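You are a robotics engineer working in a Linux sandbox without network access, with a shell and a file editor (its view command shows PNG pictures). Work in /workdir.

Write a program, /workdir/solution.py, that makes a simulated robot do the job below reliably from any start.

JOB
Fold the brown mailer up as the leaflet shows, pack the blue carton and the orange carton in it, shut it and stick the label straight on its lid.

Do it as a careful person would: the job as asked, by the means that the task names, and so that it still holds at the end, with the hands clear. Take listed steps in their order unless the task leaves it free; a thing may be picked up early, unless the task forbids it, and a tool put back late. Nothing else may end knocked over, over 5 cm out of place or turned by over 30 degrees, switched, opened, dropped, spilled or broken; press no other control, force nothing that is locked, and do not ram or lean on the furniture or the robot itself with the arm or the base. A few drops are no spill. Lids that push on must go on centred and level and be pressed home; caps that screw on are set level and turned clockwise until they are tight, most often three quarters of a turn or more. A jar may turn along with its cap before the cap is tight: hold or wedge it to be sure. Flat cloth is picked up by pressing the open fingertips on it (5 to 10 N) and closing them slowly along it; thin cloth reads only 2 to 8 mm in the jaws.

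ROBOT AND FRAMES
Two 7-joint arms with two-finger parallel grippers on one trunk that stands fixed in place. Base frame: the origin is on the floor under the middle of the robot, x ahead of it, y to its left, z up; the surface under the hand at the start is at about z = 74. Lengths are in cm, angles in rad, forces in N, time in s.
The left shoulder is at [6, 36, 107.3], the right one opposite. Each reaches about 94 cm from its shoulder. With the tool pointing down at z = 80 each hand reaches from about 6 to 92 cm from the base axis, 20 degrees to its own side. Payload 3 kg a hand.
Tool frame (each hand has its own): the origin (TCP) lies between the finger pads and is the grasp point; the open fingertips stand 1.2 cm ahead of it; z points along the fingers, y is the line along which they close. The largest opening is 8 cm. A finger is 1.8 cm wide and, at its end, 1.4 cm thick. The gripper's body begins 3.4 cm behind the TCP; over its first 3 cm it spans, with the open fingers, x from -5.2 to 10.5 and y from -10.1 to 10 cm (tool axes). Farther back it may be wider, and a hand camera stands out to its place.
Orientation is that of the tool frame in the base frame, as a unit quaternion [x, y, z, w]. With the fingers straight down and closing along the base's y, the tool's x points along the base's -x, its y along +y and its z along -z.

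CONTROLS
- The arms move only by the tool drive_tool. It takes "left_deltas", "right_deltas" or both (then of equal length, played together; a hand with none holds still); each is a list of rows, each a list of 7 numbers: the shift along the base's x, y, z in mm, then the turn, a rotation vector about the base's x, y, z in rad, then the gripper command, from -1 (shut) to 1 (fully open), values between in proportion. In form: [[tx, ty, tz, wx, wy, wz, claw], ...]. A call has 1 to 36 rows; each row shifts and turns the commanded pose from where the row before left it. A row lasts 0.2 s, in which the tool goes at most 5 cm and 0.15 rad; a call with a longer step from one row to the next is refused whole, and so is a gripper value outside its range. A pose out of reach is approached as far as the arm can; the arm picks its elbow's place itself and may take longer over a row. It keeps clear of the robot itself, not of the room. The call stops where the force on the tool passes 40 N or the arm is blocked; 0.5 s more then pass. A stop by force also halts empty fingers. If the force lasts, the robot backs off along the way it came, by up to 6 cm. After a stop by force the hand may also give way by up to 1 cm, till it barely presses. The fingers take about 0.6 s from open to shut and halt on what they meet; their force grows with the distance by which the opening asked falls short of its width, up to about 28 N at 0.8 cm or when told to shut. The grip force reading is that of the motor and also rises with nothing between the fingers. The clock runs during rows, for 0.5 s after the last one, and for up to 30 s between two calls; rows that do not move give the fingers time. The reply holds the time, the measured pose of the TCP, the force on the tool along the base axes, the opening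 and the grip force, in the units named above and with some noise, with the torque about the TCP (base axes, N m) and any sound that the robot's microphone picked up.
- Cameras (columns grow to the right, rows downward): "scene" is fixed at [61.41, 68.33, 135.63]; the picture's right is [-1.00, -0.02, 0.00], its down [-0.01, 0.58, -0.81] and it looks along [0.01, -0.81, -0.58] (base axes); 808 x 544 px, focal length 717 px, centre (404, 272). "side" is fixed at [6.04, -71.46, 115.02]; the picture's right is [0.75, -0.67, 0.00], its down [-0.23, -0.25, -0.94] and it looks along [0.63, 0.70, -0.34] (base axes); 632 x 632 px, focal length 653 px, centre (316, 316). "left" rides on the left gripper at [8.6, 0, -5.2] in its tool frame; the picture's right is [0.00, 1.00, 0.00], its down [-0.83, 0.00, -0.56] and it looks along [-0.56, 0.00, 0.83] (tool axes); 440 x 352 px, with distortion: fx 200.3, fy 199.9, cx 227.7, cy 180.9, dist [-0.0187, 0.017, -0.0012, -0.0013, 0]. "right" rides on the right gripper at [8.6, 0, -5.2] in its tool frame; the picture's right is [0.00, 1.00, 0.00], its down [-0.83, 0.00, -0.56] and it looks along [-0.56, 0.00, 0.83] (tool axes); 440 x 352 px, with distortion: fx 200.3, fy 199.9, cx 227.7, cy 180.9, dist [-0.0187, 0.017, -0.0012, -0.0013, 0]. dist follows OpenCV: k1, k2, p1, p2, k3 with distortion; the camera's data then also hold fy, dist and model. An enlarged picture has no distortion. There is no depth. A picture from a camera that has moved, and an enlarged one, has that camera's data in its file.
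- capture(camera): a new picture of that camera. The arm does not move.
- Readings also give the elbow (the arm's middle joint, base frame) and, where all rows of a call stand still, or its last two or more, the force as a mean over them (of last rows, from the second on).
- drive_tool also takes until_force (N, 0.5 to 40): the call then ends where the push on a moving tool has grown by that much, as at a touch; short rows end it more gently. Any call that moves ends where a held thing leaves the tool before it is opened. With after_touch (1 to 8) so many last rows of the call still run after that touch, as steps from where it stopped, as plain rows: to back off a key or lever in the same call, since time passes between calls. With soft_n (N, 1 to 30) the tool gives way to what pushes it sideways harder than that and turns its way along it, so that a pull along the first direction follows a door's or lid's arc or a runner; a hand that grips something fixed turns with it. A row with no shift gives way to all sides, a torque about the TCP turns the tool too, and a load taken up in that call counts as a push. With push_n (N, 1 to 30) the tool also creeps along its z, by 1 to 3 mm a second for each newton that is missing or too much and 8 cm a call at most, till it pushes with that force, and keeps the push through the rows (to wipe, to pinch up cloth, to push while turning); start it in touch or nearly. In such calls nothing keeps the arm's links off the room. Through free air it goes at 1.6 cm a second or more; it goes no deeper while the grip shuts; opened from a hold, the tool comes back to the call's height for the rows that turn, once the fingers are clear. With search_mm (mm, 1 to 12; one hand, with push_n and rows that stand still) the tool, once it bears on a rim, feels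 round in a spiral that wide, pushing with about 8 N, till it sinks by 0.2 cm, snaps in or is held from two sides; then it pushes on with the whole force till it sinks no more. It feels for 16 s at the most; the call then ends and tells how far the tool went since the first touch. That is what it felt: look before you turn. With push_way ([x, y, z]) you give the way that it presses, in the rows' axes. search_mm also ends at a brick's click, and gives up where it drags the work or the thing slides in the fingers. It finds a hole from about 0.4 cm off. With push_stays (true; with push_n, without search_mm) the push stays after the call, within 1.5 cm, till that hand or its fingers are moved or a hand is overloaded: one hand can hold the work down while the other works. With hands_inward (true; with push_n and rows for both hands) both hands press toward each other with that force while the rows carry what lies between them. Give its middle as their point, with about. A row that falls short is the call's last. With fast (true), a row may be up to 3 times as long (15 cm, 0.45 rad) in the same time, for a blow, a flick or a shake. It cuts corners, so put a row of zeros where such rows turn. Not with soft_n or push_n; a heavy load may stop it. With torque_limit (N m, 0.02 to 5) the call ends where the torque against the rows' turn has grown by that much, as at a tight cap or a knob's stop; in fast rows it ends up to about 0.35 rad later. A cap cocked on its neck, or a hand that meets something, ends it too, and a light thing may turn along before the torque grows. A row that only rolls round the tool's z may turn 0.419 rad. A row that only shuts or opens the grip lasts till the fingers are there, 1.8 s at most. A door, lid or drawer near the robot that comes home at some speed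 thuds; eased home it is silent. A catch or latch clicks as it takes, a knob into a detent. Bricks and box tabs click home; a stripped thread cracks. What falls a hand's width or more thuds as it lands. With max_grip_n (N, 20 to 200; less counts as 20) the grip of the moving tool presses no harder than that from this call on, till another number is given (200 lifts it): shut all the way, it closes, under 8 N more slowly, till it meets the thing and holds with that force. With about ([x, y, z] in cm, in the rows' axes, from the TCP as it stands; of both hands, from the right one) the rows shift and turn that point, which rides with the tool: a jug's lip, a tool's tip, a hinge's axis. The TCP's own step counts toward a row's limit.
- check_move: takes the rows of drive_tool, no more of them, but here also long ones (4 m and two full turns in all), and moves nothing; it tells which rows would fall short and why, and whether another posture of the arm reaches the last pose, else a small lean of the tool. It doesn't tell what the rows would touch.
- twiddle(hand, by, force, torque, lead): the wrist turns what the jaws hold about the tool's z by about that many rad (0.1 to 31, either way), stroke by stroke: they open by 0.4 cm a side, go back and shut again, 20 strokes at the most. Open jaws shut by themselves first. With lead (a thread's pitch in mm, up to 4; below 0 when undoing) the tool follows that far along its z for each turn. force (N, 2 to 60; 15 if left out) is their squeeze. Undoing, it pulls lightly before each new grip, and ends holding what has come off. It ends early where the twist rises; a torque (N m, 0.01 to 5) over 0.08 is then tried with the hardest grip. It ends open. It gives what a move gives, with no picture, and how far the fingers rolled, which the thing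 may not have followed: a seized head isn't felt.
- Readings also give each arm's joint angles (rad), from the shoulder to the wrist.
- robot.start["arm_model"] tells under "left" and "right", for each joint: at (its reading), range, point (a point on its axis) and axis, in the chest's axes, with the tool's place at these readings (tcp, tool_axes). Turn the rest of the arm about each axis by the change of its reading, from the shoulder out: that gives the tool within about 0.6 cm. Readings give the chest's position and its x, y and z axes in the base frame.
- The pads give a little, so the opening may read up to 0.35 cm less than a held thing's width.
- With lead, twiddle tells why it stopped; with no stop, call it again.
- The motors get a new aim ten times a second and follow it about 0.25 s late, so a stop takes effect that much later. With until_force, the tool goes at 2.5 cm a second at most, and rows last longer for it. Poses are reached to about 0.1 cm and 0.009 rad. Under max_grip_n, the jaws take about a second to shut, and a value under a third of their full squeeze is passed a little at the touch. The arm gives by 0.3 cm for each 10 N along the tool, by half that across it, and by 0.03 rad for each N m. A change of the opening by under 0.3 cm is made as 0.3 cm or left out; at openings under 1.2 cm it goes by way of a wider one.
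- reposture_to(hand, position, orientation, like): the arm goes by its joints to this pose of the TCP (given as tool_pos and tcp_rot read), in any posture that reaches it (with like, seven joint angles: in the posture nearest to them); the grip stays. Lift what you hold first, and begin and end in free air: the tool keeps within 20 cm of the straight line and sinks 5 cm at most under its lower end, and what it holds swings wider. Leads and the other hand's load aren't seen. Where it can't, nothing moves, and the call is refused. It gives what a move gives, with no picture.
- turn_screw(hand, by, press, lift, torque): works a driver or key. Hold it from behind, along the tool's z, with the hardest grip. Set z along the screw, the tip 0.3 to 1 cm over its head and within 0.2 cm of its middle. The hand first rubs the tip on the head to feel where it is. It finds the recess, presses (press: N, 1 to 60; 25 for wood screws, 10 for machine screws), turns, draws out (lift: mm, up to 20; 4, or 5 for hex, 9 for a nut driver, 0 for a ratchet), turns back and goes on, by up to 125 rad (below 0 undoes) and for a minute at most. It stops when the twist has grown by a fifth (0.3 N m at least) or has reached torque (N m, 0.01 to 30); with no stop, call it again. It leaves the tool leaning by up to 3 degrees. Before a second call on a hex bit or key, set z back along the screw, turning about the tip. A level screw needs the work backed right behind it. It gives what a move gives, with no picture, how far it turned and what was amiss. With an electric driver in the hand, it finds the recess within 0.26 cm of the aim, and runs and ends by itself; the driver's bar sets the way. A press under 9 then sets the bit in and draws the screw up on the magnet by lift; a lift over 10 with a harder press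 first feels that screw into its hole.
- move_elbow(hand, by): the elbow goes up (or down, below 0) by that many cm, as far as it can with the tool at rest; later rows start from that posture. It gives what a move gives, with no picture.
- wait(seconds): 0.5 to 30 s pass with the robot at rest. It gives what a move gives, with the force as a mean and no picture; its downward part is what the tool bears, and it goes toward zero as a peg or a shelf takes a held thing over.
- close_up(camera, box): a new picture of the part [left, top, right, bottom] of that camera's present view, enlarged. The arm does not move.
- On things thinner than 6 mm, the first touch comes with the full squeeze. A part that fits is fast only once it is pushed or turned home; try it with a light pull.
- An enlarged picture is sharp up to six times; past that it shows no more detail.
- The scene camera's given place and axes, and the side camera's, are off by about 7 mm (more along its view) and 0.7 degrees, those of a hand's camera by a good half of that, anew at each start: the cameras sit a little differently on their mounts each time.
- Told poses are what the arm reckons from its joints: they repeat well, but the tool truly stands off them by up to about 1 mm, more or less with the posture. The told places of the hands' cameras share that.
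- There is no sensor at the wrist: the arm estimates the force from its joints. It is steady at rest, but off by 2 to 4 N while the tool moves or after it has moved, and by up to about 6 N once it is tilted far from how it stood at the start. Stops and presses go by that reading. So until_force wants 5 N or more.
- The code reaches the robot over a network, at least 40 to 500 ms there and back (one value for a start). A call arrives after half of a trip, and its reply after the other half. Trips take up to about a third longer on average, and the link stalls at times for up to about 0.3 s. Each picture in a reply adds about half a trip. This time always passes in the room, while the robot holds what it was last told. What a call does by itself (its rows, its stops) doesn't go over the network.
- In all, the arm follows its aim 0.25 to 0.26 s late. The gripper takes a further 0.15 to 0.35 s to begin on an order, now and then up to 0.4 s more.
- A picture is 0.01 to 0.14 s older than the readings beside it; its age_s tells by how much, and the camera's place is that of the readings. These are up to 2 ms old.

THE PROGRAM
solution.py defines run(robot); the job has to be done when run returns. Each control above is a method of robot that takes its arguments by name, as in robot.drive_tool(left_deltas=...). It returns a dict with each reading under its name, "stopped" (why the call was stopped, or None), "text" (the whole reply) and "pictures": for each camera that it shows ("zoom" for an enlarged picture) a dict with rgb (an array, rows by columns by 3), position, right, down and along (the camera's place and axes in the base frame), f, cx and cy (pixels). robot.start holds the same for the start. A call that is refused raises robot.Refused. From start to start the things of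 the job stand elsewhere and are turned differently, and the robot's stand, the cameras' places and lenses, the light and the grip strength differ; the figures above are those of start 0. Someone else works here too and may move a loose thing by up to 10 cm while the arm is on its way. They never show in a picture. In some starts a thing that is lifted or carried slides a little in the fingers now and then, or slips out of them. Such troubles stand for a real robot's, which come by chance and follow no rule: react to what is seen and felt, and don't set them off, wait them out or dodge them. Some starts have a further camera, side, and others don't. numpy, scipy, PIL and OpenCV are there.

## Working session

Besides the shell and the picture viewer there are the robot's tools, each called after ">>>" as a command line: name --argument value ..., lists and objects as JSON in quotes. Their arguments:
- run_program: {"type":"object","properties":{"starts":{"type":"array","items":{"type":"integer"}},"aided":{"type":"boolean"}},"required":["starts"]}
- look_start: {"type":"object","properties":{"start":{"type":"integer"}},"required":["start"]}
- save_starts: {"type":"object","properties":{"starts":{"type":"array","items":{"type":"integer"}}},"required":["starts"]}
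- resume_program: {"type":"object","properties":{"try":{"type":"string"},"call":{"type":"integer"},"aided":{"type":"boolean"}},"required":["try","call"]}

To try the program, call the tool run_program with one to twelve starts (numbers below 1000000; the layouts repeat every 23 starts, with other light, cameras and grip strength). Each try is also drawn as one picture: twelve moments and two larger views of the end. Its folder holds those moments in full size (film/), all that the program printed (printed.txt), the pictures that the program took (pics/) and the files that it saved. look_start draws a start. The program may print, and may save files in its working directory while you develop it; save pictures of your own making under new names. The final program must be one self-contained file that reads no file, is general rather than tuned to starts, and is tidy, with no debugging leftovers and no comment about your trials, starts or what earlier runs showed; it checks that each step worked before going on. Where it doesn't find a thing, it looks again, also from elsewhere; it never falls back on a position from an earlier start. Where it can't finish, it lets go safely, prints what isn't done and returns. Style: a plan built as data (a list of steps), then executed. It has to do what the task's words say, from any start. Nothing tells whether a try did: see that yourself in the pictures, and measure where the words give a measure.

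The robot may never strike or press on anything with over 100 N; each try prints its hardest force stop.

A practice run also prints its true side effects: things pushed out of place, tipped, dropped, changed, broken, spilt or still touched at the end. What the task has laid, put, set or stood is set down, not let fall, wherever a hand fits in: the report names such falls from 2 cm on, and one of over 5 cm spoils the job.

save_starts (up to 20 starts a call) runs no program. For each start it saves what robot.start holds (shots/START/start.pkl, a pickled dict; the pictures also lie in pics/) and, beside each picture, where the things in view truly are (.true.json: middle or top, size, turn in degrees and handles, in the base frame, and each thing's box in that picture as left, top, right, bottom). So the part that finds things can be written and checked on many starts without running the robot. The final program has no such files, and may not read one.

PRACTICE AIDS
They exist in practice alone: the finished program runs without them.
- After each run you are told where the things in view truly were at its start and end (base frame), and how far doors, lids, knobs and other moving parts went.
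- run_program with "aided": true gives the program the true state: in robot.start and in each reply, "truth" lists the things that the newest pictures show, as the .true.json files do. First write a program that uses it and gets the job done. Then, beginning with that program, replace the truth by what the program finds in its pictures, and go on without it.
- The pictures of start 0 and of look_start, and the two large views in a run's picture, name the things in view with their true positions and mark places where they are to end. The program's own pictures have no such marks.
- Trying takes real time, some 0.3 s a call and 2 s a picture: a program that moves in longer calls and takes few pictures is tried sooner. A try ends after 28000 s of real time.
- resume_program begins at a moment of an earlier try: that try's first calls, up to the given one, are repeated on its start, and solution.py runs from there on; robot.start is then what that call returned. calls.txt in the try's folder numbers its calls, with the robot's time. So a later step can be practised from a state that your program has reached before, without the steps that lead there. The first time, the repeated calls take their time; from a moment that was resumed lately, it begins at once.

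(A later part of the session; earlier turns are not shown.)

View /workdir/v/a.png

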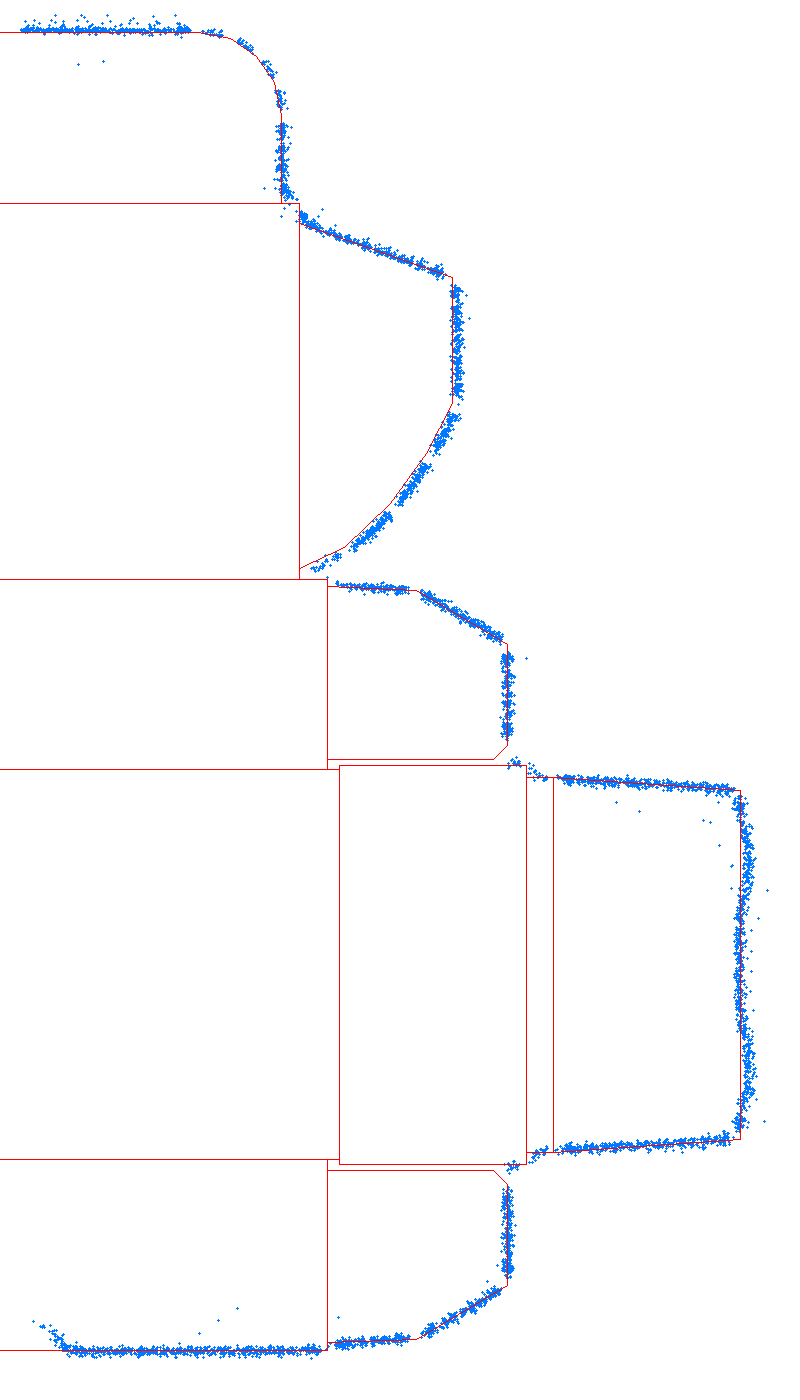

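```bash
cd /workdir; ls
```

```text
__pycache__
arms.py
ch.py
e1.py
e10.py
e11.py
e12.py
e13.py
e14.py
e15.py
e16.py
e17.py
e18.py
e19.py
e2.py
e20.py
e21.py
e22.py
e23.py
e24.py
e25.py
e26.py
e27.py
e3.py
e4.py
e5.py
e6.py
e7.py
e8.py
e9.py
ex.py
geom.py
kin.py
lay.py
lib.py
mk.sh
mon.py
ortho.py
pics
runs
s1.py
s2.py
shots
show.py
solution.py
src
start0
t1.py
t10.py
t11.py
t2.py
t3.py
t4.py
t5.py
t6.py
t7.py
t8.py
t9.py
v
```

```bash
cd /workdir; cat src/p1.py src/p2.py src/p3.py
```

```text
"""Fold a mailer box, pack two cartons in it, shut it and stick a label on its lid.

Lengths are in cm, angles in degrees. Most hand poses are written in the frame of
the thing that is worked on. The mailer's frame has its origin on the table under
the middle of the floor panel, x to the right along the long side, y toward the
lid and z up. Poses are written for the right hand and mirrored for the left one.
"""
import math
from collections import namedtuple

import cv2
import numpy as np
from scipy import ndimage, sparse
from scipy.sparse.csgraph import dijkstra
from scipy.spatial.transform import Rotation

HANDS = ("left", "right")
SIGN = {"left": -1, "right": 1}
OTHER = {"left": "right", "right": "left"}
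X, Y, Z = np.eye(3)


class Trouble(Exception):
    """A step did not come out as it should."""


# ---------------------------------------------------------------- frames and poses

def vec(*values):
    return np.array(values, float)


def cos_sin(angle):
    return math.cos(math.radians(angle)), math.sin(math.radians(angle))


def wrap(angle, period=360):
    return (angle + period / 2) % period - period / 2


def about(axis, angle):
    return Rotation.from_rotvec(np.asarray(axis) * math.radians(angle))


def steps(first, last, stride):
    """Evenly spaced values from first to last, at most a stride apart."""
    return np.linspace(first, last, 1 + max(1, math.ceil(abs(last - first) / stride)))


def attitude(yaw=0, lean_x=0, lean_y=0):
    """A downward hand turned by yaw, its wrist leaning toward the base's x and y."""
    lean = Rotation.from_rotvec(np.radians([-lean_y, lean_x, 0]))
    return lean * about(Z, yaw) * about(Y, 180)


def yaw_and_lean(hand, rot):
    """The arguments of attitude, with the yaw on the branch this hand's wrist can take."""
    up = -rot.apply(Z)
    across = math.hypot(up[0], up[1])
    lean = up[:2] / max(across, 1e-12) * math.degrees(math.atan2(across, up[2]))
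    ahead = -(Rotation.from_rotvec(np.radians([lean[1], -lean[0], 0])) * rot).apply(X)
    middle = 65 * SIGN[hand]
    return vec(middle + wrap(math.degrees(math.atan2(ahead[1], ahead[0])) - middle), *lean)


class Pose(namedtuple("Pose", "at rot gap")):
    """Place and orientation of the tool, and the opening of its fingers."""

    def shifted(self, x=0, y=0, z=0):
        return self._replace(at=self.at + vec(x, y, z))

    def level(self, z):
        return self._replace(at=vec(self.at[0], self.at[1], z))

    def opened(self, gap):
        return self._replace(gap=gap)

    def turned(self, turn, pivot):
        return Pose(pivot + turn.apply(self.at - pivot), turn * self.rot, self.gap)

    def on(self, hand):
        """A right-hand pose as it is for this hand."""
        if hand == "right":
            return self
        flip = np.diag([-1.0, 1, 1])
        rot = Rotation.from_matrix(flip @ self.rot.as_matrix() @ np.diag([1.0, -1, 1]))
        return Pose(flip @ self.at, rot, self.gap)


class Frame:
    """An upright frame, given by the x, y, z and yaw of a thing's state."""

    def __init__(self, x, y, z, yaw, **_):
        self.origin, self.turn = vec(x, y, z), about(Z, yaw)

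    def point(self, points):
        return self.origin + self.turn.apply(points)

    def local_point(self, points):
        return self.turn.inv().apply(points - self.origin)

    def pose(self, pose):
        return Pose(self.point(pose.at), self.turn * pose.rot, pose.gap)

    def local_pose(self, pose):
        return Pose(self.local_point(pose.at), self.turn.inv() * pose.rot, pose.gap)


# ---------------------------------------------------------------- shapes of the things

CARD = 0.3
CARTON = (4.6, 6.8, 2.2)
LABEL = (5.0, 7.5)
FEEDER_HEIGHT = 7.5

Panel = namedtuple("Panel", "parent hinge axis corners")


def prism(outline, low, high):
    return np.array([(x, y, z) for z in (low, high) for x, y in outline], float)


def rectangle(left, right, front, back):
    return [(left, front), (right, front), (right, back), (left, back)]


def cut_blank():
    """The mailer's convex panels as they lie flat, each hinged to an earlier one."""
    panels = {}

    def add(name, parent, hinge, axis, outline):
        panels[name] = Panel(parent, vec(*hinge, CARD / 2), vec(*axis, 0), prism(outline, 0, CARD))

    add("floor", None, (0, 0), (1, 0), rectangle(-8.87, 8.87, -5.42, 5.42))
    add("front", "floor", (0, -5.42), (-1, 0), rectangle(-8.55, 8.55, -10.7, -5.42))
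    add("back", "floor", (0, 5.42), (1, 0), rectangle(-8.55, 8.55, 5.42, 10.7))
    add("lid", "back", (0, 10.7), (1, 0), rectangle(-7.75, 7.75, 10.7, 21.15))
    tuck = [(7.25, 21.15), (7.25, 23.6), (7.07, 24.5), (6.58, 25.23), (5.85, 25.72), (4.95, 25.9)]
    add("tuck", "lid", (0, 21.15), (1, 0), [(s * x, y) for s in (1, -1) for x, y in tuck])
    ear = [(8.55, 5.7), (13.15, 5.7), (13.55, 6.1), (13.55, 8.9), (11, 10.4), (8.55, 10.5)]
    wing = [(7.75, 20.6), (12, 19.1), (12, 15.6), (11.3, 14.2), (10.3, 12.8), (9, 11.6), (7.75, 11)]
    inner = [(14.83, -5.2), (20, -4.85), (20, 4.85), (14.83, 5.2)]
    for side, s in SIGN.items():
        for name, parent, hinge, outline in (
                ("front ear", "front", 8.55, [(x, -y) for x, y in ear]),
                ("back ear", "back", 8.55, ear),
                ("outer", "floor", 8.87, rectangle(8.87, 14.07, -5.55, 5.55)),
                ("top", f"{side} outer", 14.07, rectangle(14.07, 14.83, -5.2, 5.2)),
                ("inner", f"{side} top", 14.83, inner),
                ("wing", "lid", 7.75, wing)):
            add(f"{side} {name}", parent, (s * hinge, 0), (0, -s), [(s * x, y) for x, y in outline])
    return panels


PANELS = cut_blank()


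def mailer_solids(state):
    """The corners of every panel in the base frame; the state holds the folds by name."""
    frame = Frame(state["x"], state["y"], state["z"], state["yaw"])
    placed = {None: (frame.turn.as_matrix(), frame.origin)}
    solids = []
    for name, panel in PANELS.items():
        turn, origin = placed[panel.parent]
        fold = cv2.Rodrigues(panel.axis * math.radians(state.get(name, 0)))[0]
        turn, origin = turn @ fold, origin + turn @ (panel.hinge - fold @ panel.hinge)
        placed[name] = turn, origin
        solids.append(panel.corners @ turn.T + origin)
    return solids


def block(width, length, height):
    """The solids function of a plain block that stands on its frame's origin."""
    corners = prism(rectangle(-width / 2, width / 2, -length / 2, length / 2), 0, height)
    return lambda state: [Frame(**state).point(corners)]


# ---------------------------------------------------------------- pictures

COLOURS = {  # ranges of hue, saturation and brightness in a white-balanced picture
    "card": ((20, 55), (0.2, 0.66), (0.08, 1.5)),
    "table": ((135, 190), (0.3, 1.0), (0.08, 1.5)),
    "orange": ((5, 29), (0.64, 1.0), (0.15, 1.5)),
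    "blue": ((200, 240), (0.42, 1.0), (0.2, 1.5)),
    "white": ((0, 360), (0.0, 0.16), (0.55, 1.5)),
    "dark": ((0, 360), (0.0, 0.45), (0.0, 0.45)),
}
NEAR = 6.0


def sample(image, pixels):
    """The image's values at these pixels, interpolated."""
    flat = np.ascontiguousarray(pixels, np.float32).reshape(-1, pixels.shape[-2], 2)
    values = cv2.remap(image, flat, None, cv2.INTER_LINEAR, borderMode=cv2.BORDER_REPLICATE)
    return values.reshape(pixels.shape[:-1] + image.shape[2:])


def blobs(mask, least):
    """The mask's connected patches of at least so many pixels, the largest first."""
    count, labels, stats, _ = cv2.connectedComponentsWithStats(mask.astype(np.uint8))
    order = sorted(range(1, count), key=lambda i: -stats[i, cv2.CC_STAT_AREA])
    return [labels == i for i in order if stats[i, cv2.CC_STAT_AREA] >= least]


def hull_of(mask):
    filled = np.zeros(mask.shape, np.uint8)
    return cv2.fillConvexPoly(filled, cv2.convexHull(cv2.findNonZero(mask.astype(np.uint8))), 1) > 0


class View:
    """A picture, freed of distortion and colour cast, and the camera that took it."""

    def __init__(self, camera, picture, mount=np.zeros(6)):
        self.camera, self.mount = camera, mount
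        self.focal = vec(picture["f"], picture.get("fy", picture["f"]))
        self.centre = vec(picture["cx"], picture["cy"]) - 0.5
        self.position = vec(*picture["position"])
        self.axes = np.array([picture["right"], picture["down"], picture["along"]], float)
        rgb = picture["rgb"].astype(np.float32) / 255
        if "dist" in picture:
            lens = np.vstack([np.c_[np.diag(self.focal), self.centre], Z])
            maps = cv2.initUndistortRectifyMap(lens, vec(*picture["dist"]), None, lens,
                                               rgb.shape[1::-1], cv2.CV_32FC1)
            rgb = cv2.remap(rgb, *maps, cv2.INTER_LINEAR, borderMode=cv2.BORDER_REPLICATE)
        _, saturation, value = cv2.split(cv2.cvtColor(rgb, cv2.COLOR_RGB2HSV))
        greys = rgb[(saturation < 0.2) & (value > 0.25) & (value < 0.95)]
        if len(greys) > 500:
            rgb = rgb / np.median(greys / greys.mean(1, keepdims=True), 0)
        self.rgb = cv2.GaussianBlur(rgb, (0, 0), 0.6)
        self.hsv = cv2.cvtColor(self.rgb, cv2.COLOR_RGB2HSV)
        self.size = vec(*rgb.shape[1::-1])

    def mask(self, colour):
        low, high = np.array(COLOURS[colour]).T
        return ((self.hsv >= low) & (self.hsv <= high)).all(2)

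    def placement(self, error=0):
        """The camera's position and axes, its mount being off by a shift and a turn."""
        mount = self.mount + error
        turn = cv2.Rodrigues(np.radians(mount[3:]))[0]
        return self.position + mount[:3] @ self.axes, turn.T @ self.axes

    def project(self, points, error=0):
        position, axes = self.placement(error)
        local = (points - position) @ axes.T
        return self.centre + self.focal * local[..., :2] / np.maximum(local[..., 2:], NEAR)

    def on_plane(self, pixels, height):
        """Where the rays through these pixels meet a level plane."""
        position, axes = self.placement()
        flat = (pixels - self.centre) / self.focal
        rays = np.concatenate([flat, np.ones(flat.shape[:-1] + (1,))], -1) @ axes
        return position + rays * (height - position[2]) / np.minimum(rays[..., 2:], -1e-3)

    def holds(self, pixels, border=3):
        return ((pixels >= border) & (pixels <= self.size - 1 - border)).all(-1)

    def draw(self, solids):
        mask = np.zeros(self.rgb.shape[:2], np.uint8)
        for corners in solids:
            hull = cv2.convexHull(np.round(self.project(corners) * 16).astype(np.int32))
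            cv2.fillConvexPoly(mask, hull, 1, shift=4)
        return mask

    def outline(self, solids, error=0):
        """Samples along the solids' common silhouette: corner pairs, shares and normals."""
        drawn = self.draw(solids).astype(np.float32)
        rows, first = [], 0
        for corners in solids:
            pixels = self.project(corners, error)
            ring = cv2.convexHull(pixels.astype(np.float32), returnPoints=False).ravel()
            for a, b in zip(ring, np.roll(ring, -1)):
                along = pixels[b] - pixels[a]
                length = np.linalg.norm(along)
                if 5 < length < 2000:
                    normal = vec(along[1], -along[0]) / length
                    rows += [(first + a, first + b, share, *normal)
                             for share in steps(2 / length, 1 - 2 / length, 3 / length)]
            first += len(corners)
        rows = np.array(rows).reshape(-1, 5)
        edges = Edges(rows[:, 0].astype(int), rows[:, 1].astype(int), rows[:, 2:3], rows[:, 3:])
        at = edges.pixels(self.project(np.vstack(solids), error))
        outside = at[:, None] + edges.normal[:, None] * vec(2.5, 4.5)[:, None]
        keep = self.holds(at, 5) & (sample(drawn, outside).max(1) < 0.3) if len(at) else []
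        return Edges(*(part[keep] for part in edges))


class Edges(namedtuple("Edges", "first second share normal")):
    def pixels(self, corner_pixels):
        return corner_pixels[self.first] * (1 - self.share) + corner_pixels[self.second] * self.share


def edge_offsets(view, inside, at, normal, reach):
    """How far along each normal the region really ends, or nan where it does not."""
    along = np.arange(-reach, reach + 0.1, 0.5)
    profile = sample(inside, at[:, None] + normal[:, None] * along[:, None])
    ends = (profile[:, :-1] >= 0.5) & (profile[:, 1:] < 0.5)
    distance = np.where(ends, np.abs(along[:-1] + 0.25), np.inf)
    rough = along[distance.argmin(1)] + 0.25
    span = np.arange(-2.75, 2.8, 0.5)
    colours = sample(view.rgb, at[:, None] + normal[:, None] * (rough[:, None] + span)[..., None])
    tint = colours - colours.mean(2, keepdims=True)
    near, far = tint[:, :2].mean(1), tint[:, -2:].mean(1)
    contrast = np.maximum(((near - far) ** 2).sum(1), 1e-6)
    share = ((tint - far[:, None]) * (near - far)[:, None]).sum(2) / contrast[:, None]
    return np.where(ends.any(1), rough + (share.clip(0, 1).mean(1) - 0.5) * 6, np.nan)


def fit_outline(views, regions, solids_of, state, spread, reaches=(8, 5, 3, 2, 2)):
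    """Adjust the state until the model's silhouette lies on the regions' borders.

    spread names the free values and how far each may be off; a name (camera, i) is
    one of the six errors of that camera's mount. Returns the new state and the
    share of the silhouette that was found where the model has it.
    """
    names, prior = list(spread), np.array([state.get(name, 0.0) for name in spread])
    sigma, values, matched = np.array(list(spread.values()), float), prior.copy(), 0.0
    regions = [region.astype(np.float32) for region in regions]

    def error(trial, view):
        return np.array([trial.get((view.camera, i), 0.0) for i in range(6)])

    for reach in reaches:
        trials = [{**state, **dict(zip(names, values + nudge))}
                  for nudge in [0, *np.diag(sigma) * 0.01]]
        solids = [solids_of(trial) for trial in trials]
        slopes, misses = [], []
        for view, region in zip(views, regions):
            edges = view.outline(solids[0], error(trials[0], view))
            if len(edges.first):
                at = np.array([edges.pixels(view.project(np.vstack(corners), error(trial, view)))
                               for trial, corners in zip(trials, solids)])
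                slopes.append(((at[1:] - at[0]) * edges.normal).sum(2).T / 0.01)
                misses.append(edge_offsets(view, region, at[0], edges.normal, reach))
        if not misses:
            break
        slopes, misses = np.vstack(slopes), np.concatenate(misses)
        found = np.isfinite(misses)
        slopes, misses, change = slopes[found], misses[found], np.zeros(len(names))
        for _ in range(4):
            weights = 0.5 / (1 + ((misses - slopes @ change) / (reach / 4)) ** 2) ** 2
            change = np.linalg.solve(slopes.T * weights @ slopes + np.eye(len(names)),
                                     slopes.T * weights @ misses + (prior - values) / sigma)
        values = values + change * sigma
        matched = (np.abs(misses - slopes @ change) < 1.2).sum() / len(found)
    return {**state, **dict(zip(names, values))}, matched
```

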